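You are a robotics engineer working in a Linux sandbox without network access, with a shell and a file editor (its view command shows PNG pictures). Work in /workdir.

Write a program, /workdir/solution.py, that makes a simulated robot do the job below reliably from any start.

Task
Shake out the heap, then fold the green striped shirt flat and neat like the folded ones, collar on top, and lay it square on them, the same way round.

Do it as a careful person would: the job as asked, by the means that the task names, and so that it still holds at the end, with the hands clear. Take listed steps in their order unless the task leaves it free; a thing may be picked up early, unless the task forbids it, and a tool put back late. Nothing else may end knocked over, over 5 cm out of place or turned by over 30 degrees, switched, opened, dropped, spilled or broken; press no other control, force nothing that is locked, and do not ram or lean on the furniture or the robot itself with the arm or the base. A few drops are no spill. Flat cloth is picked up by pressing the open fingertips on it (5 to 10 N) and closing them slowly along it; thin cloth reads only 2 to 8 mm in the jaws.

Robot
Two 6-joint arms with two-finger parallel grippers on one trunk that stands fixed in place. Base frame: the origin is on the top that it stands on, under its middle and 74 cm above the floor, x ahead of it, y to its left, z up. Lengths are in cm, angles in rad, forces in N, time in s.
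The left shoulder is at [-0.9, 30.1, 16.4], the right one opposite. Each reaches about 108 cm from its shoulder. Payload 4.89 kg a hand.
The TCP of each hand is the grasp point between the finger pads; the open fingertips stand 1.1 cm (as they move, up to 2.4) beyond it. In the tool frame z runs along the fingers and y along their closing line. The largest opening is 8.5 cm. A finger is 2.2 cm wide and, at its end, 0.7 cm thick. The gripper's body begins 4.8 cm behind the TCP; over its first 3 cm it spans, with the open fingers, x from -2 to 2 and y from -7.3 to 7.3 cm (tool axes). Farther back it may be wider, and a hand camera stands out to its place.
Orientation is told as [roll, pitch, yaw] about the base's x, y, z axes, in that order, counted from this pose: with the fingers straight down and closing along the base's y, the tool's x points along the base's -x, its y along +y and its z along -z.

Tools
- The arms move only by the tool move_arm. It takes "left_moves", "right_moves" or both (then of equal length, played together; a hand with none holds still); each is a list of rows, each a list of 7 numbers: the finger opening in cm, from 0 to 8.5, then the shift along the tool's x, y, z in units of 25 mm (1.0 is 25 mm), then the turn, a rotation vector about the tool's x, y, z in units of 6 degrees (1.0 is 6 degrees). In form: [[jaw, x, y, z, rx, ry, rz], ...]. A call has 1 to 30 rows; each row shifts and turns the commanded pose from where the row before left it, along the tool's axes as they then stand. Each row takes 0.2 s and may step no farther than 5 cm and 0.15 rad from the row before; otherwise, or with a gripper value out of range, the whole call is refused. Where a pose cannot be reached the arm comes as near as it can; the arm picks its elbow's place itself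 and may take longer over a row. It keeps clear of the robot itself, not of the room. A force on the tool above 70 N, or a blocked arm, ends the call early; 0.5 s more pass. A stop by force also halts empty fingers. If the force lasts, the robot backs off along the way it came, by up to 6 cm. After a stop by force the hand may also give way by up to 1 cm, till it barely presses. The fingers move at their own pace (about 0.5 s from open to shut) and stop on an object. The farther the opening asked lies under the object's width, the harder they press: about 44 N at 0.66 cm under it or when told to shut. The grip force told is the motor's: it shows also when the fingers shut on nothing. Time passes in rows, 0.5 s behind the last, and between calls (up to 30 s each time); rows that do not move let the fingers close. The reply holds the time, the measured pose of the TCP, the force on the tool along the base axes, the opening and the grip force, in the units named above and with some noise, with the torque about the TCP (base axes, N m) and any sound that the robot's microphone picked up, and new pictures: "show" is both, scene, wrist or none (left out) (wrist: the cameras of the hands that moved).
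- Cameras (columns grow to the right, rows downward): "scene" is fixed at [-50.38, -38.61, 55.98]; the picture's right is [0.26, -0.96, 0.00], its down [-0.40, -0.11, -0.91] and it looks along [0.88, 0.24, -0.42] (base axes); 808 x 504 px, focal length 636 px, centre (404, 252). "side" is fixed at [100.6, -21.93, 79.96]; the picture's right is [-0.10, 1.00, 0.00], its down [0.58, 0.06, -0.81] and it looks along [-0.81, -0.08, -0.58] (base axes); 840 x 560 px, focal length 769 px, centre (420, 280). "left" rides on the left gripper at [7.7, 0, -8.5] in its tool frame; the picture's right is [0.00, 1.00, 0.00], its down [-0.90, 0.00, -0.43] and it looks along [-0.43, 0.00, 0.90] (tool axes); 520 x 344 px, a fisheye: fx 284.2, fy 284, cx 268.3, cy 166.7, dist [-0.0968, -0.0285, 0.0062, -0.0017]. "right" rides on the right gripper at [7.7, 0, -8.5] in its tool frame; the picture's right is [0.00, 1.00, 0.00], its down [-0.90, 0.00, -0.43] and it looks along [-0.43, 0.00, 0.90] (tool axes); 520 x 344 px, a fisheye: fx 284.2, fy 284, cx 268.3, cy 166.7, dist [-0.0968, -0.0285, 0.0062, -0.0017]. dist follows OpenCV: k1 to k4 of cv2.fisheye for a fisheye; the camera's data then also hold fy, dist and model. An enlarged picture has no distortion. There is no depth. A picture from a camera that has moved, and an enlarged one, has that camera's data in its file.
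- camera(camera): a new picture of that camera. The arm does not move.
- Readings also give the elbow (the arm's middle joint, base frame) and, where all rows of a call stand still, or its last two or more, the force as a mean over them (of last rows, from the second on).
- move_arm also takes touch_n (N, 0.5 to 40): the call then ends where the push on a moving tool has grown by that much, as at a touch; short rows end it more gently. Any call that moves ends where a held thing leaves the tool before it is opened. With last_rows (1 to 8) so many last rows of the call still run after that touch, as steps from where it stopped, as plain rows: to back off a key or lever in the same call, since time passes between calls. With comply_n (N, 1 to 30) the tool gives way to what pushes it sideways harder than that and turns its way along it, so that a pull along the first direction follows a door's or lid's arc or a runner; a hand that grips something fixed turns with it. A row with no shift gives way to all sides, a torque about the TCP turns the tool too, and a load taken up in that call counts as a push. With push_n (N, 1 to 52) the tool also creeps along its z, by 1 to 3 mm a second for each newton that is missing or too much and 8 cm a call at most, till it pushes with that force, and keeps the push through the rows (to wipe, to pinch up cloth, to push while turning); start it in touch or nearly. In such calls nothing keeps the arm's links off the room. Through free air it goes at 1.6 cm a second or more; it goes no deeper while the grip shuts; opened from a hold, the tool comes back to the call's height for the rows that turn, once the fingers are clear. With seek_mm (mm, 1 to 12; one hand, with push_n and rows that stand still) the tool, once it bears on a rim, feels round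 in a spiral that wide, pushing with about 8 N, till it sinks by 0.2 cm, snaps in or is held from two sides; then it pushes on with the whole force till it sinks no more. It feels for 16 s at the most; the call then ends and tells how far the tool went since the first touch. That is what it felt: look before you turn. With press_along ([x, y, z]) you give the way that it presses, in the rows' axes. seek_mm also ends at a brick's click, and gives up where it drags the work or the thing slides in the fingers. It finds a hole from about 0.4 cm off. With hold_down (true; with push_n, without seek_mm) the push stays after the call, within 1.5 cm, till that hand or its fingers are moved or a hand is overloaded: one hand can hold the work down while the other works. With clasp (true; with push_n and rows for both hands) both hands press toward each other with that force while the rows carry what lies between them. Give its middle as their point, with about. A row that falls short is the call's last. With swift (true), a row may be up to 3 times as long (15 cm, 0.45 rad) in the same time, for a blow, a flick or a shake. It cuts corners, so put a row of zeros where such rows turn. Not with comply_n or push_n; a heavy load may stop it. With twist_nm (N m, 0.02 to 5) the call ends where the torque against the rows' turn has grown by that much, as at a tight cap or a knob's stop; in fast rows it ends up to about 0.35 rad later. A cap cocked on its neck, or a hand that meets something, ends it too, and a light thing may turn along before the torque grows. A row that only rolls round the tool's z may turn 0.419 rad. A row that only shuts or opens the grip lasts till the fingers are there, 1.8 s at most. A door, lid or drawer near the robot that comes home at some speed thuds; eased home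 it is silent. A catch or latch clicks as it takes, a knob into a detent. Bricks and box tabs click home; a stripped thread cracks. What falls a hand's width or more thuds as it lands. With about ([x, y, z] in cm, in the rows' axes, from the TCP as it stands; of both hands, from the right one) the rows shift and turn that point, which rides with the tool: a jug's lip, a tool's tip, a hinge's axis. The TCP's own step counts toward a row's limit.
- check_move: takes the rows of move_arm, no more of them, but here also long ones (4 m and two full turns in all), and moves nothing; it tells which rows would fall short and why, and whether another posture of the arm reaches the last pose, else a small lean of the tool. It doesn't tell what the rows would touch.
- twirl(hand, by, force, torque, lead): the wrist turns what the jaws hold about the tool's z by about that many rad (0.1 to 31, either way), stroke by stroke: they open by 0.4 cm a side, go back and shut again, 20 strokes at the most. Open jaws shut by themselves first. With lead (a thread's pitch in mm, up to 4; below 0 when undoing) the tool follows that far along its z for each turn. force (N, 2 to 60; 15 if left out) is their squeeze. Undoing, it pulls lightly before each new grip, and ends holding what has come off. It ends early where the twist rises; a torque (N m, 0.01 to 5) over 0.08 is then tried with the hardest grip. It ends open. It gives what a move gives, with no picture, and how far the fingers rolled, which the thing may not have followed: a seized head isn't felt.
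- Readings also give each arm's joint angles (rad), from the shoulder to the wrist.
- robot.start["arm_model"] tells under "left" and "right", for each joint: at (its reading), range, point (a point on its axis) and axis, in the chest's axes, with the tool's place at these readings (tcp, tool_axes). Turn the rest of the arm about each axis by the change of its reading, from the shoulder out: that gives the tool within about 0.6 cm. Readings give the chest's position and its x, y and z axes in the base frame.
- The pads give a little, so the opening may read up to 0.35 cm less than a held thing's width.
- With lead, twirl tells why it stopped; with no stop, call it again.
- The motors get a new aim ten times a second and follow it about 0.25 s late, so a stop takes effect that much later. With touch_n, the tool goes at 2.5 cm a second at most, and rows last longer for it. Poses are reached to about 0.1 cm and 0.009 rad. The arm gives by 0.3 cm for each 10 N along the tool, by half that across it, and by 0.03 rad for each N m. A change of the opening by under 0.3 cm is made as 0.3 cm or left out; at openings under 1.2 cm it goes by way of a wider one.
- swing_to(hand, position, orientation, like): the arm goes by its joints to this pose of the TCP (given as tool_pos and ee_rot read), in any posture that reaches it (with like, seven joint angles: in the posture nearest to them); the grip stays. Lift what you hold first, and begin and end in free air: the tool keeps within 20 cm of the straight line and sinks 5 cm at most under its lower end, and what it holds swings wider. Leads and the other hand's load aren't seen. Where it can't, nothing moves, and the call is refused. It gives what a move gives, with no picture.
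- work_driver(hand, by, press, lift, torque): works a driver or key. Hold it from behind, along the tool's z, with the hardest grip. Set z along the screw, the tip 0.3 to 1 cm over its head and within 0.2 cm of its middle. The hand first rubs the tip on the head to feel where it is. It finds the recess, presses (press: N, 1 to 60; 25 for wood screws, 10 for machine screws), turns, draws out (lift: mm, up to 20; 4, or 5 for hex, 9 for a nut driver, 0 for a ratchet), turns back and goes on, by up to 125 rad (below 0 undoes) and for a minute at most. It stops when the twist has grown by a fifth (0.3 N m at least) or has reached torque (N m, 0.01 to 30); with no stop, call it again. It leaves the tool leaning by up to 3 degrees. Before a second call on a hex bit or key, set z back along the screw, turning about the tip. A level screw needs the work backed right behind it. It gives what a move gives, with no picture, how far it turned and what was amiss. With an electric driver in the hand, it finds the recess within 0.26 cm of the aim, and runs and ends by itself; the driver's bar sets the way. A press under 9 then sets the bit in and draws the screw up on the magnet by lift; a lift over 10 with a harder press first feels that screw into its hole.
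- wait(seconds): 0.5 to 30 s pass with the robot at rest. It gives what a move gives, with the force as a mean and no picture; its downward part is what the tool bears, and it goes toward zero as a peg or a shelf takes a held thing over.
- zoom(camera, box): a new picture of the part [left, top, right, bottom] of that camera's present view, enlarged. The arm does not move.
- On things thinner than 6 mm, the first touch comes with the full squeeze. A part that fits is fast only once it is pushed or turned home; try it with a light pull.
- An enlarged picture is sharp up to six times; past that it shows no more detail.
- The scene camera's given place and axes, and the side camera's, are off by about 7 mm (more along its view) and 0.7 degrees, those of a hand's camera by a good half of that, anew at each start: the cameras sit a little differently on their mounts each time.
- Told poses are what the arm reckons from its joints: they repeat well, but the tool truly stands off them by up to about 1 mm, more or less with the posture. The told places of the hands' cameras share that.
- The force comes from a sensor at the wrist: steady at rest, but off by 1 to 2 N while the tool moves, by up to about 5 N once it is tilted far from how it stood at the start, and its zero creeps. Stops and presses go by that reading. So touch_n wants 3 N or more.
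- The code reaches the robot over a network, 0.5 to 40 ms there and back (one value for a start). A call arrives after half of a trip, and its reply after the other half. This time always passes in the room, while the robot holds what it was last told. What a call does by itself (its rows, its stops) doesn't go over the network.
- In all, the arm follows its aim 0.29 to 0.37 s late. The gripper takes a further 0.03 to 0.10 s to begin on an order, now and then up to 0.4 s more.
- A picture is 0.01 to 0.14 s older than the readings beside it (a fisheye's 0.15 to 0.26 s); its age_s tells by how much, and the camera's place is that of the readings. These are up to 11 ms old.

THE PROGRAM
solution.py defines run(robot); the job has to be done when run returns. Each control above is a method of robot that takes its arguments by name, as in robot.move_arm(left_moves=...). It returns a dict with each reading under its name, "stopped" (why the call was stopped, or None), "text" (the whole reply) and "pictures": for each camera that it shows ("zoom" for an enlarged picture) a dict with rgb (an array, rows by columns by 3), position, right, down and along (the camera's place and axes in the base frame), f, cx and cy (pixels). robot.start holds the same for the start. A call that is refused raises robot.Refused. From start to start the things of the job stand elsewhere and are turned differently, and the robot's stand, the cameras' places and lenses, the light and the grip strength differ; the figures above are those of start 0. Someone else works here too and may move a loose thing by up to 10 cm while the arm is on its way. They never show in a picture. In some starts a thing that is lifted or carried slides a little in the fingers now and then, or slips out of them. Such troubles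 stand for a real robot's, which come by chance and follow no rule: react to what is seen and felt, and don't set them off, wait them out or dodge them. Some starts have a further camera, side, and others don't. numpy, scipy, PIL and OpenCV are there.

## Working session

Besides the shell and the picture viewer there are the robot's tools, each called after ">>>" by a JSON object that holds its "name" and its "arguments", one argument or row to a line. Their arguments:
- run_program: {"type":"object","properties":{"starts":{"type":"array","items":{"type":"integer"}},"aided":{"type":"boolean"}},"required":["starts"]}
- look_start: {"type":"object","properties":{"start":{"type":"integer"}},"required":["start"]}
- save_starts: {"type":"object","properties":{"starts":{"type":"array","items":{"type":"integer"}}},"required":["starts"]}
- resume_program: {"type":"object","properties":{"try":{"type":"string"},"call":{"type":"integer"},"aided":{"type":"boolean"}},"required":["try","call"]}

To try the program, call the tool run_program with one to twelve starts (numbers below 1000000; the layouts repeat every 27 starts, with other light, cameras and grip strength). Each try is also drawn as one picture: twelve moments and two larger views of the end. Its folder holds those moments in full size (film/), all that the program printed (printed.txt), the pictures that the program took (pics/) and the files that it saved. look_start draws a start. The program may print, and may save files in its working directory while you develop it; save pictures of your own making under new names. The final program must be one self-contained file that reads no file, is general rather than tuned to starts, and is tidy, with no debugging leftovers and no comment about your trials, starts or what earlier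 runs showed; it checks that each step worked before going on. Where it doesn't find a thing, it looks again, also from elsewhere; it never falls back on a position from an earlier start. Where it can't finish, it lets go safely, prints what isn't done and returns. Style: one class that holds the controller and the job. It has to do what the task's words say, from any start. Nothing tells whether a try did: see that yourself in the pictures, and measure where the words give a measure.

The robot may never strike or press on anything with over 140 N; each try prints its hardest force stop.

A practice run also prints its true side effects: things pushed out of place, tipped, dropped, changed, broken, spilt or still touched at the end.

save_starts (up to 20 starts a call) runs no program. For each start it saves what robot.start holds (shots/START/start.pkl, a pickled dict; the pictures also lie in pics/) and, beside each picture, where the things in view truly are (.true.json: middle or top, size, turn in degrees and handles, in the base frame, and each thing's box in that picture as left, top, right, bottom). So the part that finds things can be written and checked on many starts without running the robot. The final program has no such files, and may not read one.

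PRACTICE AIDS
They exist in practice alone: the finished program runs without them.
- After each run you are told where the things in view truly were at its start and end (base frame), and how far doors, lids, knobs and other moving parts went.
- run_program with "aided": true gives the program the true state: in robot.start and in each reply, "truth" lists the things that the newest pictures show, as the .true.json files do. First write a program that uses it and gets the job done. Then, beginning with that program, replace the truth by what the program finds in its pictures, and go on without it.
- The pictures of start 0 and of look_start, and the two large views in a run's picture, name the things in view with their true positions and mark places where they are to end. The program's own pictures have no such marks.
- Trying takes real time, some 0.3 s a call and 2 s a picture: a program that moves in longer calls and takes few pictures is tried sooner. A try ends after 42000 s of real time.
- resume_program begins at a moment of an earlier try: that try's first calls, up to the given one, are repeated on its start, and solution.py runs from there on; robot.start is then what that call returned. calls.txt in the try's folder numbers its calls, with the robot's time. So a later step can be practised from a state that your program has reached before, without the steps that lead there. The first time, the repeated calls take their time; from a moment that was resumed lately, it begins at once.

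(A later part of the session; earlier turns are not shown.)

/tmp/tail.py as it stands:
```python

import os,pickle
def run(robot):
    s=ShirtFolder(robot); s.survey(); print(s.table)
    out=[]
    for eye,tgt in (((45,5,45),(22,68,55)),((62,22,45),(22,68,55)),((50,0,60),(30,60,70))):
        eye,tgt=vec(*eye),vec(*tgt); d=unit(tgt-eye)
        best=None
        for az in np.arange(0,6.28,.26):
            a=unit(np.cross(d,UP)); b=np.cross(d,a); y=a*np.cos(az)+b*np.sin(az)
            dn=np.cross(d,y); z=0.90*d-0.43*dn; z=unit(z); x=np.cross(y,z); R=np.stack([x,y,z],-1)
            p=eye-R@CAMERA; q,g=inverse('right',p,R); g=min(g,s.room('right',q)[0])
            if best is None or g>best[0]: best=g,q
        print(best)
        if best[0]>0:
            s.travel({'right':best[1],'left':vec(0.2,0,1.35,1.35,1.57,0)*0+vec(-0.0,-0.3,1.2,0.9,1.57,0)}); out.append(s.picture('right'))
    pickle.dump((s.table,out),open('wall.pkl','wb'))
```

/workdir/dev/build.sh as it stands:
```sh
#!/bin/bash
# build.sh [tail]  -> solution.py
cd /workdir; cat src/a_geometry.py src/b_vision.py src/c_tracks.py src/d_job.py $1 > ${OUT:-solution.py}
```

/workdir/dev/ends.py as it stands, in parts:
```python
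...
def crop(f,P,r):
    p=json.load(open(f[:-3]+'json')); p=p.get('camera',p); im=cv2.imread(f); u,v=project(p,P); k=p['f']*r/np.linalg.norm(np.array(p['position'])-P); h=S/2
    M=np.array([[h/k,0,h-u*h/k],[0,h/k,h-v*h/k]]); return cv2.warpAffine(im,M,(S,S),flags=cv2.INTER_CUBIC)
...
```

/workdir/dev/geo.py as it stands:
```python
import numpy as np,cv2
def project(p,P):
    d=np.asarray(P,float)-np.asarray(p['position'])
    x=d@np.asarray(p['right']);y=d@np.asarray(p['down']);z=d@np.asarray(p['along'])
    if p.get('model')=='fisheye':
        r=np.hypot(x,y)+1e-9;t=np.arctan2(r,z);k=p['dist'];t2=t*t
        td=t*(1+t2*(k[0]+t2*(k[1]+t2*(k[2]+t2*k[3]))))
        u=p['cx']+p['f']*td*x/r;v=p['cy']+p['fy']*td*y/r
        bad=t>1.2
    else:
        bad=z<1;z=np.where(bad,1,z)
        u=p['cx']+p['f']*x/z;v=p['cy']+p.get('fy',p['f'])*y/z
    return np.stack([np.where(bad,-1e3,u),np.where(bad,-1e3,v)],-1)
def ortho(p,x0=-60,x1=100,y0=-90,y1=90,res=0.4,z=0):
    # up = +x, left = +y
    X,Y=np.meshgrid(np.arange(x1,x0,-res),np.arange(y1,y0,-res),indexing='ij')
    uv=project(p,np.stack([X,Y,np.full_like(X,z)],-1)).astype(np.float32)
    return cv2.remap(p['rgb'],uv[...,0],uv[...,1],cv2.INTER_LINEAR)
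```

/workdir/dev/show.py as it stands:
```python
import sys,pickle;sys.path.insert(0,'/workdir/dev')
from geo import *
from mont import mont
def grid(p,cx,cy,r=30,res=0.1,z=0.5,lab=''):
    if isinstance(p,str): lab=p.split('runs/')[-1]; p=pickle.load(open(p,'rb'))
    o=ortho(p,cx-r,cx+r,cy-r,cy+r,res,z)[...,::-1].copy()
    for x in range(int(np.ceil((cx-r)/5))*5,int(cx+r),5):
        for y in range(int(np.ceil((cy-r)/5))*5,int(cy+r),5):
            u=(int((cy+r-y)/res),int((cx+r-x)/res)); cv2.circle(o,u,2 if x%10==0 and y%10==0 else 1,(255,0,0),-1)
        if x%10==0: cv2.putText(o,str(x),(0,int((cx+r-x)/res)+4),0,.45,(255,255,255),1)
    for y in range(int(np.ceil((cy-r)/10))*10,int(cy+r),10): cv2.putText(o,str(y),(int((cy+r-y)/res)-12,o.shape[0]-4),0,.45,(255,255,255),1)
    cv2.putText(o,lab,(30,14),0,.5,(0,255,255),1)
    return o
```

```bash
cd /workdir; printf '\n\nROUNDS=10\nVARIANTS={}\n' > dev/v10.py; cat dev/v10.py dev/log_tail.py > /tmp/tail.py; dev/build.sh /tmp/tail.py; python -c "import ast;ast.parse(open('solution.py').read())"
```

```text
(no output)
```

>>> {"name": "run_program", "arguments": {
  "starts": [54,61,40,47,38,51],
  "aided": true
}}

```text
start 54: the program ran to its end; ended at 148 s after 76 calls; force stops 0; side effects: none; picture: runs/022_start54/film.png
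truly, at the start (base frame, cm): green striped shirt middle [12.6, -16.9, 3.2], its own corners (two of the hem, then the upper outer ends) [[19.1, -21.4, 0.1], [12.9, -17.6, 0.1], [14.7, -6.0, 0.1], [12.3, -26.4, 0.1]], the middle of its top edge [7.3, -10.0, 0.5], 20% lying open; folded striped shirt middle [40.4, 11.9, 3.9], turned 54.0 degrees; folded striped shirt middle [41.2, 12.1, 1.8], turned 51.0 degrees; shirt board middle [40.6, 12.4, 2.3], turned 53.0 degrees
truly, at the end (base frame, cm): green striped shirt middle [41.4, 11.6, 6.4], its own corners (two of the hem, then the upper outer ends) [[33.4, 16.4, 5.1], [34.2, 18.7, 5.2], [37.9, 8.9, 7.2], [39.1, 13.5, 5.0]], the middle of its top edge [33.3, 19.0, 5.7], 26% lying open; folded striped shirt middle [40.4, 11.9, 3.9], turned 54.0 degrees
The shirt lies folded on the pile.

start 61: the program ran to its end; ended at 319 s after 148 calls; force stops 0; side effects: none; picture: runs/022_start61/film.png
truly, at the start (base frame, cm): green striped shirt middle [16.0, -13.5, 3.2], its own corners (two of the hem, then the upper outer ends) [[21.0, -19.7, 0.1], [16.1, -14.3, 0.1], [21.0, -3.7, 0.1], [13.0, -22.6, 0.1]], the middle of its top edge [12.8, -5.4, 0.5], 21% lying open; folded striped shirt middle [44.5, 9.6, 3.9], turned 69.0 degrees; folded striped shirt middle [45.3, 9.9, 1.8], turned 67.0 degrees; shirt board middle [44.5, 10.1, 2.3], turned 68.0 degrees
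truly, at the end (base frame, cm): green striped shirt middle [52.7, 38.4, 0.8], its own corners (two of the hem, then the upper outer ends) [[45.8, 57.3, 1.7], [34.6, 33.2, 0.9], [53.6, 19.6, 1.0], [68.7, 51.7, 0.1]], the middle of its top edge [69.6, 30.6, 0.2], 75% lying open; shirt board middle [44.3, 9.8, 2.3], turned 67.0 degrees; folded striped shirt middle [44.3, 9.3, 3.9], turned 69.0 degrees; folded striped shirt middle [45.1, 9.7, 1.8], turned 66.0 degrees
Not done:
the shirt is not neat on the pile

start 40: the program ran to its end; ended at 327 s after 143 calls; force stops 0; side effects: none; picture: runs/022_start40/film.png
truly, at the start (base frame, cm): green striped shirt middle [20.8, 19.4, 3.2], its own corners (two of the hem, then the upper outer ends) [[12.9, 17.9, 0.1], [20.1, 19.6, 0.1], [27.0, 10.2, 0.1], [14.3, 26.3, 0.1]], the middle of its top edge [29.4, 18.2, 0.5], 20% lying open; folded striped shirt middle [22.0, -19.0, 3.9], turned -95.0 degrees; shirt board middle [22.2, -19.5, 2.3], turned -97.0 degrees; folded striped shirt middle [21.4, -19.5, 1.8], turned -98.0 degrees
truly, at the end (base frame, cm): green striped shirt middle [28.9, 18.9, 1.2], its own corners (two of the hem, then the upper outer ends) [[20.2, 4.4, 0.2], [11.6, 20.6, 1.8], [33.5, 16.2, 0.9], [45.9, 14.0, 0.1]], the middle of its top edge [37.7, 33.4, 0.2], 52% lying open; folded striped shirt middle [22.0, -19.0, 3.9], turned -95.0 degrees; folded striped shirt middle [21.4, -19.5, 1.8], turned -98.0 degrees; shirt board middle [22.2, -19.5, 2.3], turned -97.0 degrees
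Not done:
the shirt is not neat on the pile

start 47: the program ran to its end; ended at 152 s after 70 calls; force stops 0; side effects: none; picture: runs/022_start47/film.png
truly, at the start (base frame, cm): green striped shirt middle [26.6, -2.2, 3.2], its own corners (two of the hem, then the upper outer ends) [[31.2, 4.3, 0.1], [27.2, -1.9, 0.1], [15.7, 0.1, 0.1], [36.0, -2.7, 0.1]], the middle of its top edge [19.6, -7.4, 0.5], 21% lying open
truly, at the end (base frame, cm): green striped shirt middle [-9.7, 24.6, 6.4], its own corners (two of the hem, then the upper outer ends) [[-9.0, 12.8, 5.1], [-12.3, 18.2, 5.1], [-10.2, 24.5, 6.1], [-9.6, 21.4, 6.1]], the middle of its top edge [-14.1, 13.6, 5.2], 29% lying open; folded striped shirt middle [-9.3, 23.5, 3.9], turned 157.0 degrees; folded striped shirt middle [-9.6, 24.2, 1.8], turned 154.0 degrees; shirt board middle [-9.9, 23.5, 2.3], turned 156.0 degrees
The shirt lies folded on the pile.

start 38: the program ran to its end; ended at 314 s after 136 calls; force stops 0; side effects: none; picture: runs/022_start38/film.png
truly, at the start (base frame, cm): green striped shirt middle [26.9, -17.9, 3.2], its own corners (two of the hem, then the upper outer ends) [[34.9, -17.4, 0.1], [27.6, -18.2, 0.1], [21.9, -8.1, 0.1], [32.5, -25.6, 0.1]], the middle of its top edge [18.5, -15.8, 0.5], 20% lying open; folded striped shirt middle [29.9, 28.1, 3.9], turned 86.0 degrees; folded striped shirt middle [30.5, 28.6, 1.8], turned 84.0 degrees
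truly, at the end (base frame, cm): green striped shirt middle [25.8, -11.1, 1.2], its own corners (two of the hem, then the upper outer ends) [[26.4, 12.1, 0.2], [33.0, -11.0, 0.2], [7.6, -17.2, 0.2], [45.2, -11.2, 0.7]], the middle of its top edge [26.1, -26.8, 0.2], 53% lying open; folded striped shirt middle [30.3, 27.1, 3.9], turned 88.0 degrees; folded striped shirt middle [30.8, 27.3, 1.8], turned 86.0 degrees; shirt board middle [30.0, 27.5, 2.3], turned 87.0 degrees
Not done:
the shirt is not neat on the pile

start 51: the program ran to its end; ended at 177 s after 88 calls; force stops 0; side effects: none; picture: runs/022_start51/film.png
truly, at the start (base frame, cm): green striped shirt middle [24.9, -23.6, 3.2], its own corners (two of the hem, then the upper outer ends) [[32.8, -24.5, 0.1], [25.4, -24.0, 0.1], [21.8, -12.9, 0.1], [28.9, -32.1, 0.1]], the middle of its top edge [17.0, -19.8, 0.5], 21% lying open; folded striped shirt middle [22.4, 20.6, 3.9], turned 108.0 degrees; folded striped shirt middle [22.7, 21.3, 1.8], turned 106.0 degrees; shirt board middle [22.0, 21.0, 2.3], turned 107.0 degrees
truly, at the end (base frame, cm): green striped shirt middle [24.3, 19.7, 6.5], its own corners (two of the hem, then the upper outer ends) [[16.3, 10.6, 5.9], [14.3, 17.3, 5.1], [23.7, 20.8, 5.1], [22.4, 20.7, 7.1]], the middle of its top edge [13.9, 18.1, 6.5], 27% lying open; folded striped shirt middle [22.4, 20.6, 3.9], turned 108.0 degrees
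The shirt lies folded on the pile.
```

```bash
cd /workdir; for n in 61 40 38; do echo == $n; cut -d'|' -f1 runs/022_start$n/log.txt | grep -E "cost|seen|SHORT|shut|RELEASE|inspect|stretch" | sed -E 's/ F=\[[^]]*\]//g; s/ +/ /g' | cut -c1-170; done
```

```text
== 61
[drag cost 0.1 left sw0 [0 0]/[0 0]] t=7 r=30 
[shut True] t=22 r=491 l:[ 14.8 -15.6 3.8] w=0.97 g=46 r:[41.9 -7.1 43.3] w=8.53 g=0 
[seen halved 0.23/0.40 area 404 u [20.3 38.8]] t=30 r=757 
[shake cost 11.3 right sw90 [ 0 30]/[-21 45] left sw0 [0 0]/[45 11]] t=30 r=775 
[shut True] t=64 r=1224 l:[ 11.7 -14.6 2.6] w=0.36 g=14 r:[31.4 -0.4 3. ] w=0.44 g=13 
[stretch] t=71 r=1504 l:[21.5 19.1 47.2] w=0.36 g=14 r:[57.3 28.7 46.9] w=0.4 g=11 
[SHORT None ] t=76 r=1634 l:[18.6 43.4 8.6] w=0.36 g=14 r:[49.2 50.8 8.4] w=0.4 g=10 
[SHORT None ] t=77 r=1664 l:[18.6 43.4 8.6] w=0.36 g=14 r:[47.7 52.7 6.3] w=0.4 g=10 
[seen halved 0.32/0.51 area 868 u [21. 51.1]] t=84 r=1866 
[shake cost 9.1 left sw45 [-21 21]/[-30 30] right sw-45 [11 11]/[-11 11]] t=84 r=1870 
[shut True] t=100 r=2207 l:[54.1 51.9 2.8] w=0.36 g=46 r:[25.3 30.2 3. ] w=0.32 g=12 
[stretch] t=106 r=2321 l:[65.4 55.4 47.4] w=0.36 g=45 r:[54.6 16.8 47. ] w=0.27 g=12 
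[seen halved 0.29/0.57 area 759 u [20.5 57.9]] t=118 r=2523 
[shake cost 2.6 left sw0 [-15 0]/[-30 26] right sw0 [15 0]/[-15 14]] t=118 r=2525 
[shut True] t=131 r=2653 l:[58.2 48.8 2.8] w=0.4 g=15 r:[28.3 28.5 3. ] w=0.44 g=46 
[stretch] t=136 r=2793 l:[65.5 55.5 47.3] w=0.4 g=14 r:[55.2 17.2 47.3] w=0.4 g=46 
[seen halved 0.25/0.47 area 596 u [21.5 48.1]] t=148 r=3014 
[shake cost 4.2 left sw0 [-30 0]/[-30 26] right sw0 [0 0]/[-15 14]] t=148 r=3016 
[shut True] t=162 r=3156 l:[36.4 59.4 2.8] w=0.4 g=12 r:[42. 30.2 2.8] w=0.36 g=10 
[stretch] t=168 r=3280 l:[65.5 55.4 47.4] w=0.4 g=12 r:[55.3 17.2 47.3] w=0.36 g=9 
[seen halved 0.28/0.47 area 1039 u [23.8 56. ]] t=178 r=3414 
[spread cost 3.2 left sw0 [-15 0]/[15 0] right sw0 [0 0]/[15 0]] t=178 r=3416 
[shut True] t=192 r=3615 l:[30.8 27.1 2.8] w=0.23 g=45 r:[54.8 25.3 2.9] w=0.23 g=46 
[seen flat 0.74/0.62 area 1051 [[-11.9, 12.8], [-13.7, 14.7], [-12.6, 20.9]] u [ 1.4 42.4]] t=210 r=4029 
[shake cost 1.6 left sw0 [0 0]/[-30 26] right sw0 [0 0]/[-15 14]] t=210 r=4031 
[shut True] t=223 r=4149 l:[76.3 38.3 2.6] w=0.48 g=13 r:[48.4 21.3 3.6] w=0.32 g=33 
[stretch] t=229 r=4274 l:[65.4 55.5 47.4] w=0.44 g=13 r:[55.2 17.2 47.2] w=0.32 g=32 
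[seen halved 0.29/0.55 area 890 u [22. 53.2]] t=240 r=4439 
[spread cost 1.5 right sw0 [0 0]/[-15 0] left sw0 [0 0]/[0 0]] t=240 r=4440 
[shut True] t=253 r=4522 l:[63. 45.4 2.6] w=0.27 g=46 r:[54.7 22.6 2.7] w=0.23 g=11 
[seen halved 0.69/0.76 area 1244 [[-13.3, 15.5], [-14.6, 18.3], [-17.8, 21.9]] u [ 1.6 40.9]] t=268 r=4690 
[shake cost 1.7 left sw0 [0 0]/[-30 26] right sw0 [0 0]/[-15 14]] t=268 r=4692 
[shut True] t=280 r=4784 l:[70.2 52.1 2.6] w=0.44 g=14 r:[54.4 19.1 3.2] w=0.32 g=10 
[stretch] t=284 r=4896 l:[65.5 55.4 47.4] w=0.44 g=13 r:[55.2 17.2 47.3] w=0.32 g=10 
[seen halved 0.29/0.54 area 887 u [19.7 51.7]] t=295 r=5096 
[spread cost 1.5 right sw0 [0 0]/[-15 0] left sw0 [0 0]/[0 0]] t=295 r=5098 
[shut True] t=308 r=5370 l:[62. 47. 2.7] w=0.32 g=46 r:[55.2 23.8 2.9] w=0.27 g=4 
== 40
[drag cost 0.0 right sw0 [0 0]/[0 0]] t=6 r=30 
[shut True] t=16 r=437 l:[24.5 16.4 47.8] w=8.51 g=0 r:[19.8 20.1 3.9] w=1.09 g=41 
[seen halved 0.22/0.43 area 360 u [21. 40.3]] t=24 r=744 
[shake cost 1.4 left sw0 [-15 0]/[-15 0] right sw0 [0 0]/[ 0 -15]] t=24 r=745 
[shut True] t=36 r=988 l:[30. 23.8 2.8] w=0.31 g=40 r:[43.7 4.7 2.6] w=0.36 g=16 
[stretch] t=42 r=1256 l:[27.5 29.7 47.2] w=0.31 g=41 r:[59.1 10.1 47.1] w=0.31 g=16 
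[seen halved 0.27/0.48 area 783 u [20.2 52.9]] t=53 r=1564 
[spread cost 1.9 right sw0 [0 0]/[15 0] left sw0 [-15 0]/[ 0 -15]] t=53 r=1571 
[shut True] t=73 r=1784 l:[31.8 25.1 2.7] w=0.31 g=14 r:[52.3 12.4 2.6] w=0.36 g=14 
[seen halved 0.72/0.77 area 1173 [[5.4, 14.6], [-15.2, 18.0], [-17.3, 19.1]] u [ 4.6 41.7]] t=91 r=2114 
[shake cost 2.3 right sw0 [-15 0]/[-15 -14] left sw0 [0 0]/[ 0 -15]] t=91 r=2117 
[shut True] t=106 r=2253 l:[56.1 11.3 2.7] w=0.36 g=41 r:[18.7 22.5 2.8] w=0.31 g=40 
[stretch] t=110 r=2383 l:[59.7 10.3 47. ] w=0.36 g=41 r:[25.8 27.6 46. ] w=0.28 g=41 
[seen halved 0.29/0.58 area 868 u [20.3 53. ]] t=125 r=2652 
[spread cost 1.7 right sw0 [0 0]/[15 0] left sw0 [0 0]/[ 0 -15]] t=125 r=2659 
[shut True] t=142 r=2839 l:[33. 25.3 2.8] w=0.28 g=11 r:[54.2 13.7 2.7] w=0.31 g=8 
[seen halved 0.70/0.75 area 1211 [[-12.6, 13.2], [-18.0, 16.3], [-16.7, 22.7]] u [ 3.4 41. ]] t=160 r=3095 
[shake cost 4.0 left sw0 [-30 0]/[0 0] right sw0 [0 0]/[15 0]] t=160 r=3098 
[shut True] t=175 r=3230 l:[18. 25.1 2.8] w=0.45 g=9 r:[58.1 14. 2.6] w=0.39 g=33 
[stretch] t=183 r=3398 l:[58.8 23.6 47. ] w=0.45 g=9 r:[ 39.3 -12.6 47.3] w=0.39 g=32 
[seen halved 0.28/0.56 area 894 u [20.5 53.6]] t=194 r=3625 
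[spread cost 1.6 right sw0 [0 0]/[15 0] left sw0 [0 0]/[ 0 -15]] t=194 r=3630 
[shut True] t=210 r=3837 l:[56.5 16.1 2.8] w=0.36 g=7 r:[44.4 -4.6 2.8] w=0.39 g=7 
[seen halved 0.65/0.76 area 1160 [None, [-13.5, 16.6], [-17.9, 23.7]] u [ 5.1 41.2]] t=230 r=4138 
[shake cost 2.4 right sw0 [-15 0]/[-15 -14] left sw0 [0 0]/[ 0 -15]] t=230 r=4141 
[shut True] t=244 r=4246 l:[54.4 14.4 2.6] w=0.48 g=7 r:[17.4 23.6 2.8] w=0.39 g=8 
[stretch] t=249 r=4328 l:[59.3 10.5 47.1] w=0.45 g=6 r:[26.3 27.8 46.6] w=0.39 g=8 
[seen halved 0.28/0.54 area 882 u [20.9 55.2]] t=263 r=4475 
[spread cost 1.5 right sw0 [0 0]/[15 0] left sw0 [0 0]/[ 0 -15]] t=263 r=4482 
[shut True] t=282 r=4606 l:[34.1 25.5 2.8] w=0.28 g=10 r:[54.5 12.7 2.9] w=0.39 g=41 
[seen halved 0.63/0.75 area 1049 [None, [-14.1, 16.4], [-12.0, 19.9]] u [ 5.7 41.3]] t=300 r=4864 
[shake cost 1.9 left sw0 [0 0]/[ 15 -57] right sw0 [0 0]/[ 0 15]] t=300 r=4866 
[shut True] t=311 r=5015 l:[47.7 21.7 2.6] w=0.31 g=42 r:[42.6 -9.8 3. ] w=0.67 g=4 
[stretch] t=317 r=5209 l:[53.8 11.7 47.3] w=0.31 g=40 r:[21.6 -6.9 47.2] w=0.36 g=41 
[SHORT stopped in row 2 (left hand): the force on the tool changed by as much as was asked; the commanded pose now li ] t=317 r=5209 l:[53.8 11.7 47.3] w=0.31 g=40 r:[21.
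== 38
[shake cost 1.7 left sw0 [0 0]/[-15 -14] right sw0 [-15 0]/[30 13]] t=6 r=31 
[shut True] t=18 r=355 l:[21.3 -9.3 2.6] w=0.47 g=25 r:[ 32.8 -26.6 2.7] w=0.28 g=41 
[stretch] t=24 r=649 l:[47.5 10.4 47.4] w=0.47 g=25 r:[ 38. -27.4 47.3] w=0.28 g=41 
[seen halved 0.46/0.54 area 849 u [ 5.9 37.1]] t=37 r=961 
[spread cost 1.4 right sw0 [0 0]/[-15 29] left sw0 [0 0]/[-15 0]] t=37 r=965 
[shut True] t=54 r=1224 l:[44.4 5.9 2.6] w=0.33 g=15 r:[ 40. -17.7 2.6] w=0.28 g=41 
[seen flat 0.88/0.73 area 1304 [[-15.1, 16.0], [-14.9, 15.9], [-17.7, 18.7]] u [ 0.3 41.8]] t=72 r=1632 
[halve cost 4.1 right sw20 [-14 5]/[ -5 -14] left sw0 [0 0]/[ 0 -15]] t=72 r=1639 
[shut True] t=90 r=1849 l:[41.4 -8.6 2.6] w=0.35 g=41 r:[ 18.3 -14. 2.8] w=0.33 g=41 
[seen halved 0.51/0.88 area 747 [None, [-15.6, 15.5], [-18.2, 18.8]] u [19.4 43.5]] t=103 r=2137 
[drape cost 3.5 right sw0 [15 0]/[30 26] left sw0 [0 0]/[15 29]] t=107 r=2155 
[shut False] t=118 r=2293 l:[ 19. -13.5 2.6] w=0.53 g=10 r:[ 33.9 -17.5 3. ] w=0.65 g=24 
[seen halved 0.41/0.68 area 684 [None, [-15.7, 12.3], [-17.6, 16.4]] u [19.1 43.5]] t=125 r=2361 
[shake cost 3.4 left sw0 [0 0]/[-15 0] right sw0 [30 0]/[ 15 -14]] t=125 r=2364 
[shut True] t=140 r=2576 l:[41.4 2.6 2.7] w=0.45 g=41 r:[ 22.5 -19.9 3. ] w=0.4 g=40 
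[stretch] t=145 r=2735 l:[47.4 10.3 47.4] w=0.4 g=41 r:[ 38.2 -26.7 47.2] w=0.4 g=41 
[seen halved 0.53/0.59 area 749 u [ 7.3 40.3]] t=156 r=2965 
[spread cost 1.8 right sw0 [0 0]/[-15 29] left sw0 [0 0]/[-15 0]] t=156 r=2968 
[shut True] t=168 r=3083 l:[30.6 15.6 3.2] w=0.25 g=41 r:[38.3 -7.1 2.7] w=0.45 g=12 
[seen flat 0.79/0.63 area 1314 [[-14.3, 15.6], [-15.2, 15.4], [-22.1, 18.7]] u [ 0.5 42.5]] t=185 r=3361 
[shake cost 3.4 right sw0 [-30 0]/[-15 -14] left sw0 [0 0]/[ 0 15]] t=185 r=3365 
[shut True] t=198 r=3456 l:[45.1 4.4 2.6] w=0.4 g=12 r:[11.6 -9.5 3.1] w=0.4 g=40 
[stretch] t=205 r=3771 l:[49.1 12.5 47.4] w=0.4 g=13 r:[ 49. -26.5 47.4] w=0.35 g=41 
[seen halved 0.55/0.61 area 893 [[13.5, 17.9], [-15.9, 15.4], [-16.1, 15.3]] u [ 3.6 37.1]] t=216 r=3986 
[spread cost 4.0 right sw0 [0 0]/[-15 0] left sw0 [0 0]/[-15 0]] t=216 r=3989 
[shut True] t=229 r=4079 l:[50.2 -1.8 2.7] w=0.4 g=6 r:[ 45.3 -25.3 2.7] w=0.35 g=40 
[seen flat 0.80/0.72 area 1333 [[-14.6, 15.7], [-15.7, 15.5], [-19.9, 19.7]] u [ 1. 42.4]] t=249 r=4362 
[drag cost 0.0 left sw0 [0 0]/[0 0]] t=249 r=4364 
[shut True] t=264 r=4458 l:[ 28.3 -20.2 2.6] w=0.4 g=41 r:[53.8 -0.6 44.4] w=8.53 g=0 
[seen halved 0.34/0.43 area 896 u [ 5.9 41.3]] t=271 r=4547 
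[shake cost 6.8 right sw0 [0 0]/[15 29] left sw0 [30 0]/[ 30 -13]] t=271 r=4565 
[shut True] t=301 r=4698 l:[ 7.1 -20.5 2.9] w=0.6 g=5 r:[43.8 -7. 2.7] w=0.35 g=41 
[stretch] t=307 r=4826 l:[ 30.8 -34. 46.4] w=0.35 g=42 r:[51. -2.6 46.8] w=0.33 g=41 
```

```bash
cd /workdir; cat dev/stages.py; python dev/stages.py 022 61,40,38 /tmp/a.jpg .25 8
```

```text
import sys,glob,os; sys.path.insert(0,'/workdir/dev')
from show import *
# usage: run starts(comma) out [res] [max]
run=sys.argv[1]; rows=[]; res=float(sys.argv[4]) if len(sys.argv)>4 else .2; mx=int(sys.argv[5]) if len(sys.argv)>5 else 7
for n in sys.argv[2].split(','):
    ims=[]
    for f in sorted(glob.glob(f'/workdir/runs/{run}_start{n}/[0-9][0-9]_*.pkl')):
        if 'pile' in f or 'survey' in f: continue
        p=pickle.load(open(f,'rb')); c=p['spot']; end='drape' in f; k=.62 if end else 1
        im=grid(p,c[0],c[1],30*k,res*k,7 if end else .5,lab=n+' '+os.path.basename(f)[:-4])
        if end:
            pc,a=p['pile']; b=np.array([-a[1],a[0]]); P=np.array([pc+a*u*11.2+b*v*9.1 for u,v in((1,1),(1,-1),(-1,-1),(-1,1))])
            cv2.polylines(im,[np.stack([(c[1]+30*k-P[:,1])/res/k,(c[0]+30*k-P[:,0])/res/k],1).astype(np.int32)],True,(0,0,255),1)
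        ims.append(im)
    k=int(60/res)-1; rows.append(np.hstack([i[:k,:k] for i in ims[:mx]]))
w=max(r.shape[1] for r in rows)
cv2.imwrite(sys.argv[3],np.vstack([np.pad(r,((0,0),(0,w-r.shape[1]),(0,0))) for r in rows]),[1,88])
```

View /tmp/a.jpg

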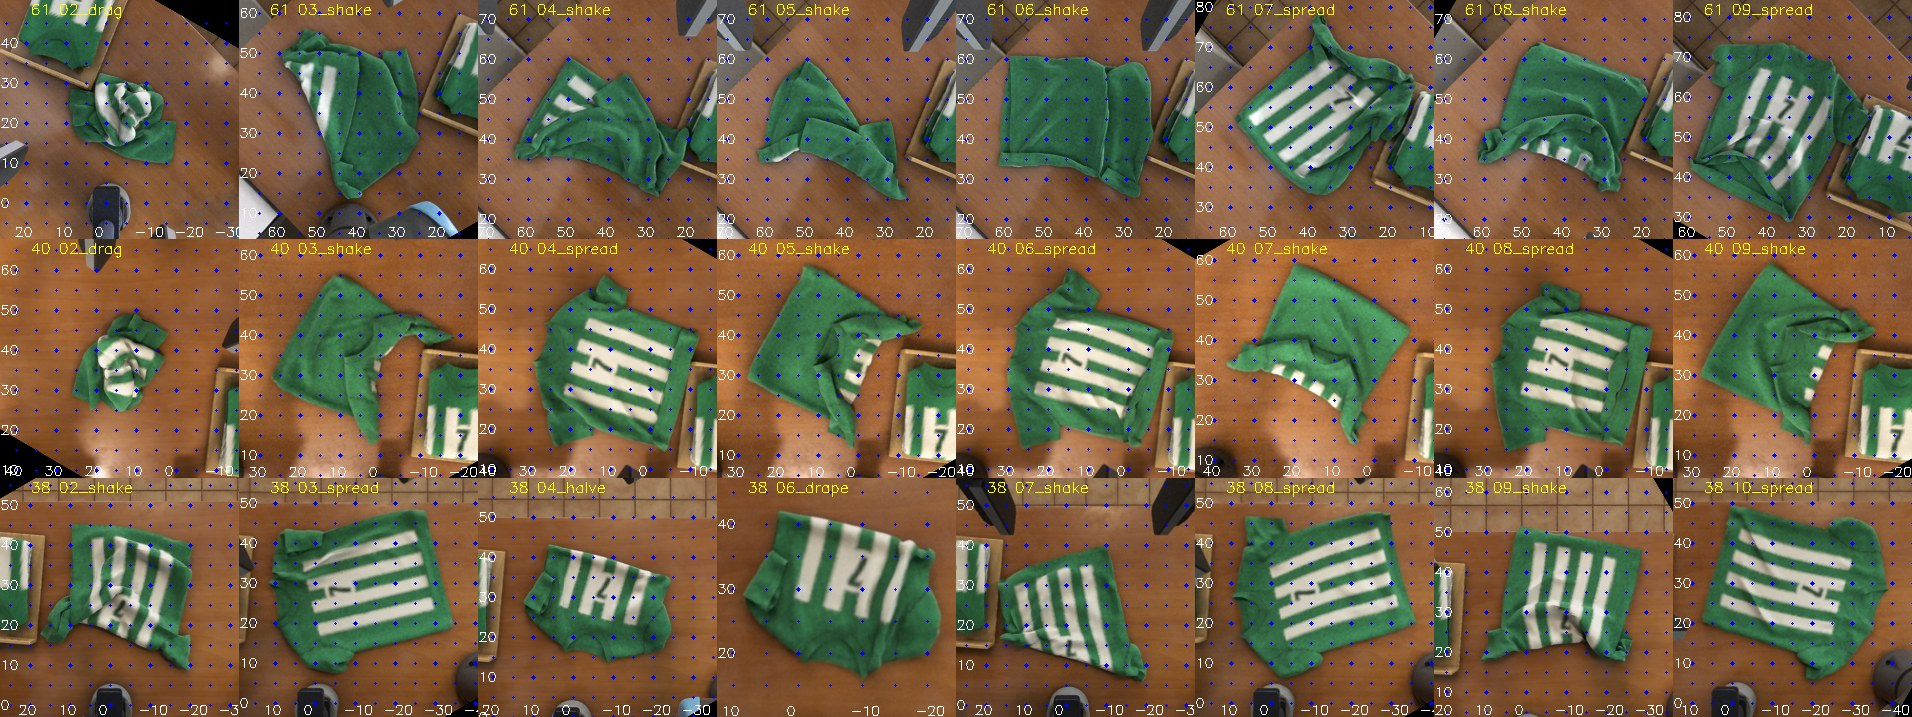

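```bash
cd /workdir; ls runs/022_start40/pics | tr '\n' ' ' | sed 's/[0-9]*_[a-z]*.json//g'; echo; grep -A7 "spread cost" runs/022_start40/log.txt | sed -E 's/ +/ /g' | cut -c1-270 | head -34; cat dev/hangs.py
```

```text
 000_left.png  000_right.png  000_scene.png  000_side.png  002_left.png  003_right.png  006_left.png  007_zoom.png  015_side.png  019_side.png  021_right.png  022_zoom.png  034_side.png  038_side.png  041_left.png  042_zoom.png  051_side.png  055_side.png  058_right.png  059_zoom.png  069_side.png  073_side.png  076_left.png  077_zoom.png  086_side.png  089_side.png  092_right.png  093_zoom.png  105_side.png  108_side.png  111_left.png  112_zoom.png  122_side.png  125_side.png  128_right.png  129_zoom.png  139_side.png  143_side.png  145_left.png  146_zoom.png  154_side.png  158_side.png  160_right.png  161_zoom.png  171_side.png  175_side.png 
[spread cost 1.9 right sw0 [0 0]/[15 0] left sw0 [-15 0]/[ 0 -15]] t=53 r=1571 | own [[30.2, 26.3, 0.5], [54.4, 11.2, 0.2], [39.6, -16.0, 1.5], [16.1, 2.4, 0.6]] neck [39.0, 5.2, 0.7] open 0.54 top 4.4
[push] t=70 r=1662 l:[30.7 25.7 2.7] w=2.97 g=0 F=[0 0 2] r:[53.3 11.9 2.6] w=3.05 g=1 F=[-1 -1 7] | own [[30.2, 25.8, 0.2], [54.4, 11.6, 0.1], [39.6, -16.0, 1.5], [16.1, 2.4, 0.6]] neck [39.0, 5.2, 0.7] open 0.55 top 4.4
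[push] t=72 r=1718 l:[30.7 25.7 2.6] w=2.97 g=1 F=[1 1 5] r:[53.3 11.9 2.6] w=3.05 g=1 F=[-1 -1 7] | own [[30.2, 25.8, 0.2], [54.4, 11.6, 0.1], [39.6, -16.0, 1.5], [16.1, 2.4, 0.6]] neck [39.0, 5.2, 0.7] open 0.55 top 4.4
[shut True] t=73 r=1784 l:[31.8 25.1 2.7] w=0.31 g=14 F=[-5 3 24] r:[52.3 12.4 2.6] w=0.36 g=14 F=[ 2 -2 7] | own [[31.6, 24.8, 0.1], [52.9, 12.7, 0.1], [39.5, -15.9, 1.4], [16.0, 2.5, 0.7]] neck [39.0, 5.2, 0.6] open 0.52 top 4.4
[hang] t=78 r=1912 l:[29.4 42.1 52.1] w=0.31 g=14 F=[ 2 -1 -1] r:[53.9 33.8 51.3] w=0.36 g=14 F=[-5 1 -3] | own [[28.8, 42.7, 49.4], [55.3, 36.2, 49.1], [58.3, 35.1, 17.5], [22.3, 43.0, 19.3]] neck [40.6, 38.0, 11.8] open 0.16 top 51.2
[laid] t=83 r=2033 l:[17.4 -2.2 3.6] w=0.31 g=14 F=[ 2 0 -1] r:[42.2 -9.6 3.8] w=0.36 g=13 F=[-2 1 -1] | own [[17.0, -1.6, 0.9], [43.4, -8.7, 0.6], [56.3, 10.4, 0.8], [16.9, 23.5, 0.1]] neck [40.9, 26.2, 0.3] open 0.8 top 2.9
[free] t=85 r=2087 | own [[17.3, -1.7, 1.6], [44.8, -8.7, 0.9], [56.3, 10.3, 0.8], [16.9, 23.5, 0.1]] neck [40.9, 26.1, 0.3] open 0.81 top 2.9
[look spread] t=91 r=2113 | own [[17.3, -1.7, 1.6], [44.8, -8.7, 0.9], [56.3, 10.3, 0.8], [16.9, 23.5, 0.1]] neck [40.9, 26.1, 0.3] open 0.81 top 2.9
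--
[spread cost 1.7 right sw0 [0 0]/[15 0] left sw0 [0 0]/[ 0 -15]] t=125 r=2659 | own [[29.6, 27.5, 0.2], [57.3, 13.3, 0.6], [43.8, -12.6, 1.3], [13.9, 3.0, 0.6]] neck [37.3, 8.6, 1.6] open 0.6 top 4.7
[push] t=139 r=2742 l:[32. 25.8 2.8] w=3.05 g=0 F=[0 0 3] r:[55.2 13.2 2.6] w=3.05 g=1 F=[-2 -2 8] | own [[29.6, 27.5, 0.1], [57.6, 13.1, 0.1], [43.8, -12.6, 1.3], [13.9, 3.0, 0.6]] neck [37.3, 8.7, 1.6] open 0.6 top 4.7
[push] t=140 r=2780 l:[32. 25.8 2.7] w=3.05 g=0 F=[0 1 6] r:[55.2 13.2 2.6] w=3.05 g=1 F=[-1 -1 6] | own [[29.6, 27.5, 0.1], [57.6, 13.1, 0.1], [43.8, -12.6, 1.3], [13.9, 3.0, 0.6]] neck [37.3, 8.7, 1.6] open 0.61 top 4.7
[shut True] t=142 r=2839 l:[33. 25.3 2.8] w=0.28 g=11 F=[-2 0 3] r:[54.2 13.7 2.7] w=0.31 g=8 F=[ 1 -2 6] | own [[31.9, 26.5, 0.1], [55.6, 14.1, 0.1], [43.8, -12.6, 1.3], [13.9, 3.1, 0.5]] neck [37.4, 8.7, 1.6] open 0.58 top 4.7
[hang] t=147 r=2937 l:[29.4 41.6 52.2] w=0.28 g=11 F=[ 1 -1 -1] r:[53.9 33.9 51.4] w=0.31 g=7 F=[-4 2 -3] | own [[29.6, 43.6, 49.0], [55.5, 36.5, 49.4], [57.3, 37.3, 16.3], [27.6, 45.9, 19.0]] neck [40.3, 39.0, 11.5] open 0.16 top 51.1
[laid] t=152 r=3042 l:[17.4 -2.3 3.7] w=0.28 g=10 F=[ 1 -1 0] r:[42.4 -9.6 3.7] w=0.31 g=7 F=[-1 2 -1] | own [[16.3, 0.0, 1.0], [43.8, -8.1, 1.0], [59.1, 15.1, 0.8], [15.8, 26.4, 0.4]] neck [39.9, 28.3, 0.2] open 0.82 top 2.9
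[free] t=154 r=3074 | own [[16.4, 0.8, 0.4], [43.6, -7.6, 1.0], [59.1, 15.1, 0.8], [15.8, 26.4, 0.4]] neck [39.9, 28.3, 0.2] open 0.83 top 3.1
[look spread] t=160 r=3094 | own [[16.4, 0.8, 0.4], [43.6, -7.6, 1.0], [59.1, 15.1, 0.8], [15.8, 26.4, 0.4]] neck [39.9, 28.3, 0.2] open 0.83 top 3.1
--
[spread cost 1.6 right sw0 [0 0]/[15 0] left sw0 [0 0]/[ 0 -15]] t=194 r=3630 | own [[56.8, 20.5, 0.2], [40.4, -6.6, 0.1], [15.5, 4.6, 1.5], [34.3, 35.1, 0.1]] neck [36.9, 12.5, 1.2] open 0.61 top 4.4
[push] t=207 r=3750 l:[57.1 17.1 2.7] w=3.05 g=0 F=[-2 0 9] r:[43.8 -5.7 2.9] w=3.05 g=0 F=[0 0 2] | own [[56.8, 20.6, 0.1], [40.2, -6.5, 0.1], [15.5, 4.6, 1.5], [34.3, 35.1, 0.1]] neck [36.9, 12.5, 1.2] open 0.62 top 4.4
[push] t=209 r=3795 l:[57.1 17.1 2.8] w=3.05 g=1 F=[-2 0 6] r:[43.8 -5.6 2.8] w=3.05 g=0 F=[0 0 5] | own [[56.8, 20.6, 0.1], [40.2, -6.5, 0.1], [15.5, 4.6, 1.5], [34.3, 35.1, 0.1]] neck [36.9, 12.5, 1.2] open 0.62 top 4.4
[shut True] t=210 r=3837 l:[56.5 16.1 2.8] w=0.36 g=7 F=[0 1 7] r:[44.4 -4.6 2.8] w=0.39 g=7 F=[-1 -1 4] | own [[56.9, 19.2, 0.2], [41.0, -5.2, 0.1], [15.4, 4.1, 1.4], [34.4, 35.1, 0.1]] neck [36.8, 12.6, 1.1] open 0.6 top 4.4
[hang] t=218 r=4018 l:[29.5 42. 52.3] w=0.2 g=41 F=[ 3 -2 -1] r:[53.9 33.7 51.7] w=0.36 g=5 F=[-4 2 -4] | own [[28.9, 42.8, 46.0], [57.1, 36.2, 47.4], [55.3, 38.8, 17.9], [27.9, 45.2, 19.4]] neck [40.9, 39.2, 13.5] open 0.15 top 51.2
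[laid] t=223 r=4101 l:[17.6 -2.5 3.8] w=0.2 g=41 F=[ 2 0 -1] r:[42.6 -9.6 3.7] w=0.36 g=6 F=[-3 2 0] | own [[17.8, 0.7, 1.3], [45.2, -7.3, 1.3], [55.3, 16.3, 0.8], [15.0, 24.9, 0.6]] neck [40.1, 26.0, 0.2] open 0.78 top 3.2
[free] t=225 r=4121 | own [[18.1, 0.8, 1.3], [45.5, -7.1, 1.1], [55.3, 16.2, 0.8], [15.0, 24.8, 0.6]] neck [40.1, 26.0, 0.2] open 0.79 top 3.2
[look spread] t=230 r=4137 | own [[18.1, 0.8, 1.3], [45.5, -7.1, 1.1], [55.3, 16.2, 0.8], [15.0, 24.8, 0.6]] neck [40.1, 26.0, 0.2] open 0.79 top 3.2
--
[spread cost 1.5 right sw0 [0 0]/[15 0] left sw0 [0 0]/[ 0 -15]] t=263 r=4482 | own [[29.4, 26.1, 0.2], [57.0, 11.5, 0.1], [41.7, -12.6, 1.4], [13.7, 2.8, 0.9]] neck [37.1, 8.2, 0.7] open 0.6 top 3.7
[push] t=279 r=4549 l:[33.2 26.1 2.9] w=3.0 g=0 F=[0 0 2] r:[55.5 12.1 2.8] w=3.0 g=0 F=[0 0 6] | own [[29.4, 26.1, 0.1], [55.9, 11.7, 0.1], [41.7, -12.6, 1.4], [13.7, 2.9, 0.9]] neck [37.1, 8.2, 0.7] open 0.6 top 3.7
[push] t=280 r=4575 l:[33.2 26.2 2.8] w=3.0 g=1 F=[0 1 6] r:[55.5 12.1 2.8] w=3.0 g=0 F=[1 0 6] | own [[29.4, 26.1, 0.1], [55.9, 11.7, 0.1], [41.7, -12.6, 1.4], [13.6, 2.9, 0.8]] neck [37.1, 8.2, 0.7] open 0.6 top 3.7
[shut True] t=282 r=4606 l:[34.1 25.5 2.8] w=0.28 g=10 F=[-2 0 4] r:[54.5 12.7 2.9] w=0.39 g=41 F=[ 0 -2 6] | own [[31.4, 25.1, 0.1], [54.4, 12.2, 0.1], [41.7, -12.6, 1.4], [13.4, 3.4, 0.8]] neck [37.1, 8.2, 0.7] open 0.58 top 3.7
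[hang] t=286 r=4699 l:[29.5 41.8 52.2] w=0.25 g=10 F=[ 2 -1 -1] r:[54.1 33.6 51.5] w=0.39 g=41 F=[-4 1 -3] | own [[28.5, 42.9, 45.9], [54.6, 35.3, 48.6], [60.0, 33.7, 23.4], [30.0, 45.3, 19.0]] neck [42.7, 38.2, 13.5] open 0.15 top 50.8
[laid] t=292 r=4811 l:[17.7 -2.2 3.6] w=0.25 g=10 F=[1 0 0] r:[42.3 -9.6 3.7] w=0.39 g=40 F=[-2 1 0] | own [[16.7, 1.6, 0.8], [42.3, -9.2, 0.3], [52.8, 6.3, 0.1], [27.5, 25.2, 1.4]] neck [42.7, 24.6, 0.2] open 0.71 top 2.8
[free] t=294 r=4838 | own [[17.3, 2.4, 0.5], [42.4, -9.0, 0.6], [52.8, 6.3, 0.1], [27.5, 25.2, 1.5]] neck [42.7, 24.6, 0.2] open 0.72 top 3.1
import sys,glob,pickle,os; sys.path.insert(0,'/workdir/dev')
from geo import *
rows=[]
for n in sys.argv[2].split(','):
    ims=[]
    for tag in ('0_plain','1_taut','2_toe20','3_toe40','4_plain'):
        f=f'/workdir/runs/{sys.argv[1]}_start{n}/hang_{tag}.pkl'
        if not os.path.exists(f): ims.append(np.zeros((250,250,3),np.uint8)); continue
        p=pickle.load(open(f,'rb')); w=np.r_[p['want'],0]; g=np.arange(250)*.128
        P=p['c']+(g[None,:,None]-16)*w+(4-g[:,None,None])*np.array([0,0,1.])
        uv=project(p,P).astype(np.float32); im=cv2.remap(p['rgb'],uv[...,0],uv[...,1],cv2.INTER_CUBIC)[...,::-1].copy()
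        for v in (-9,9): x=int((16+v)/.128); cv2.line(im,(x,0),(x,249),(0,0,255),1)
        cv2.putText(im,f'{n} {tag}',(3,244),0,.5,(0,255,255),1); ims.append(im)
    rows.append(np.hstack(ims))
cv2.imwrite(sys.argv[3],np.vstack(rows),[1,88])
```

```bash
cd /workdir; python - <<'E'
from PIL import Image
W=Image.new('RGB',(1680,1120))
for i,f in enumerate(['051_side','055_side','086_side','122_side']): W.paste(Image.open(f'runs/022_start40/pics/{f}.png'),((i%2)*840,(i//2)*560))
W.save('/tmp/a.jpg',quality=88)
W=Image.new('RGB',(1800,1200))
for i,f in enumerate(['40/pics/042_zoom','40/pics/059_zoom','40/pics/077_zoom','40/pics/093_zoom','40/pics/112_zoom','40/pics/129_zoom']):
    im=Image.open(f'runs/022_start{f}.png'); w,h=im.size; W.paste(im.crop((w*.15,h*.15,w*.85,h*.85)).resize((600,600)),((i//2)*600,(i%2)*600))
W.save('/tmp/b.jpg',quality=88)
E
```

```text
(no output)
```

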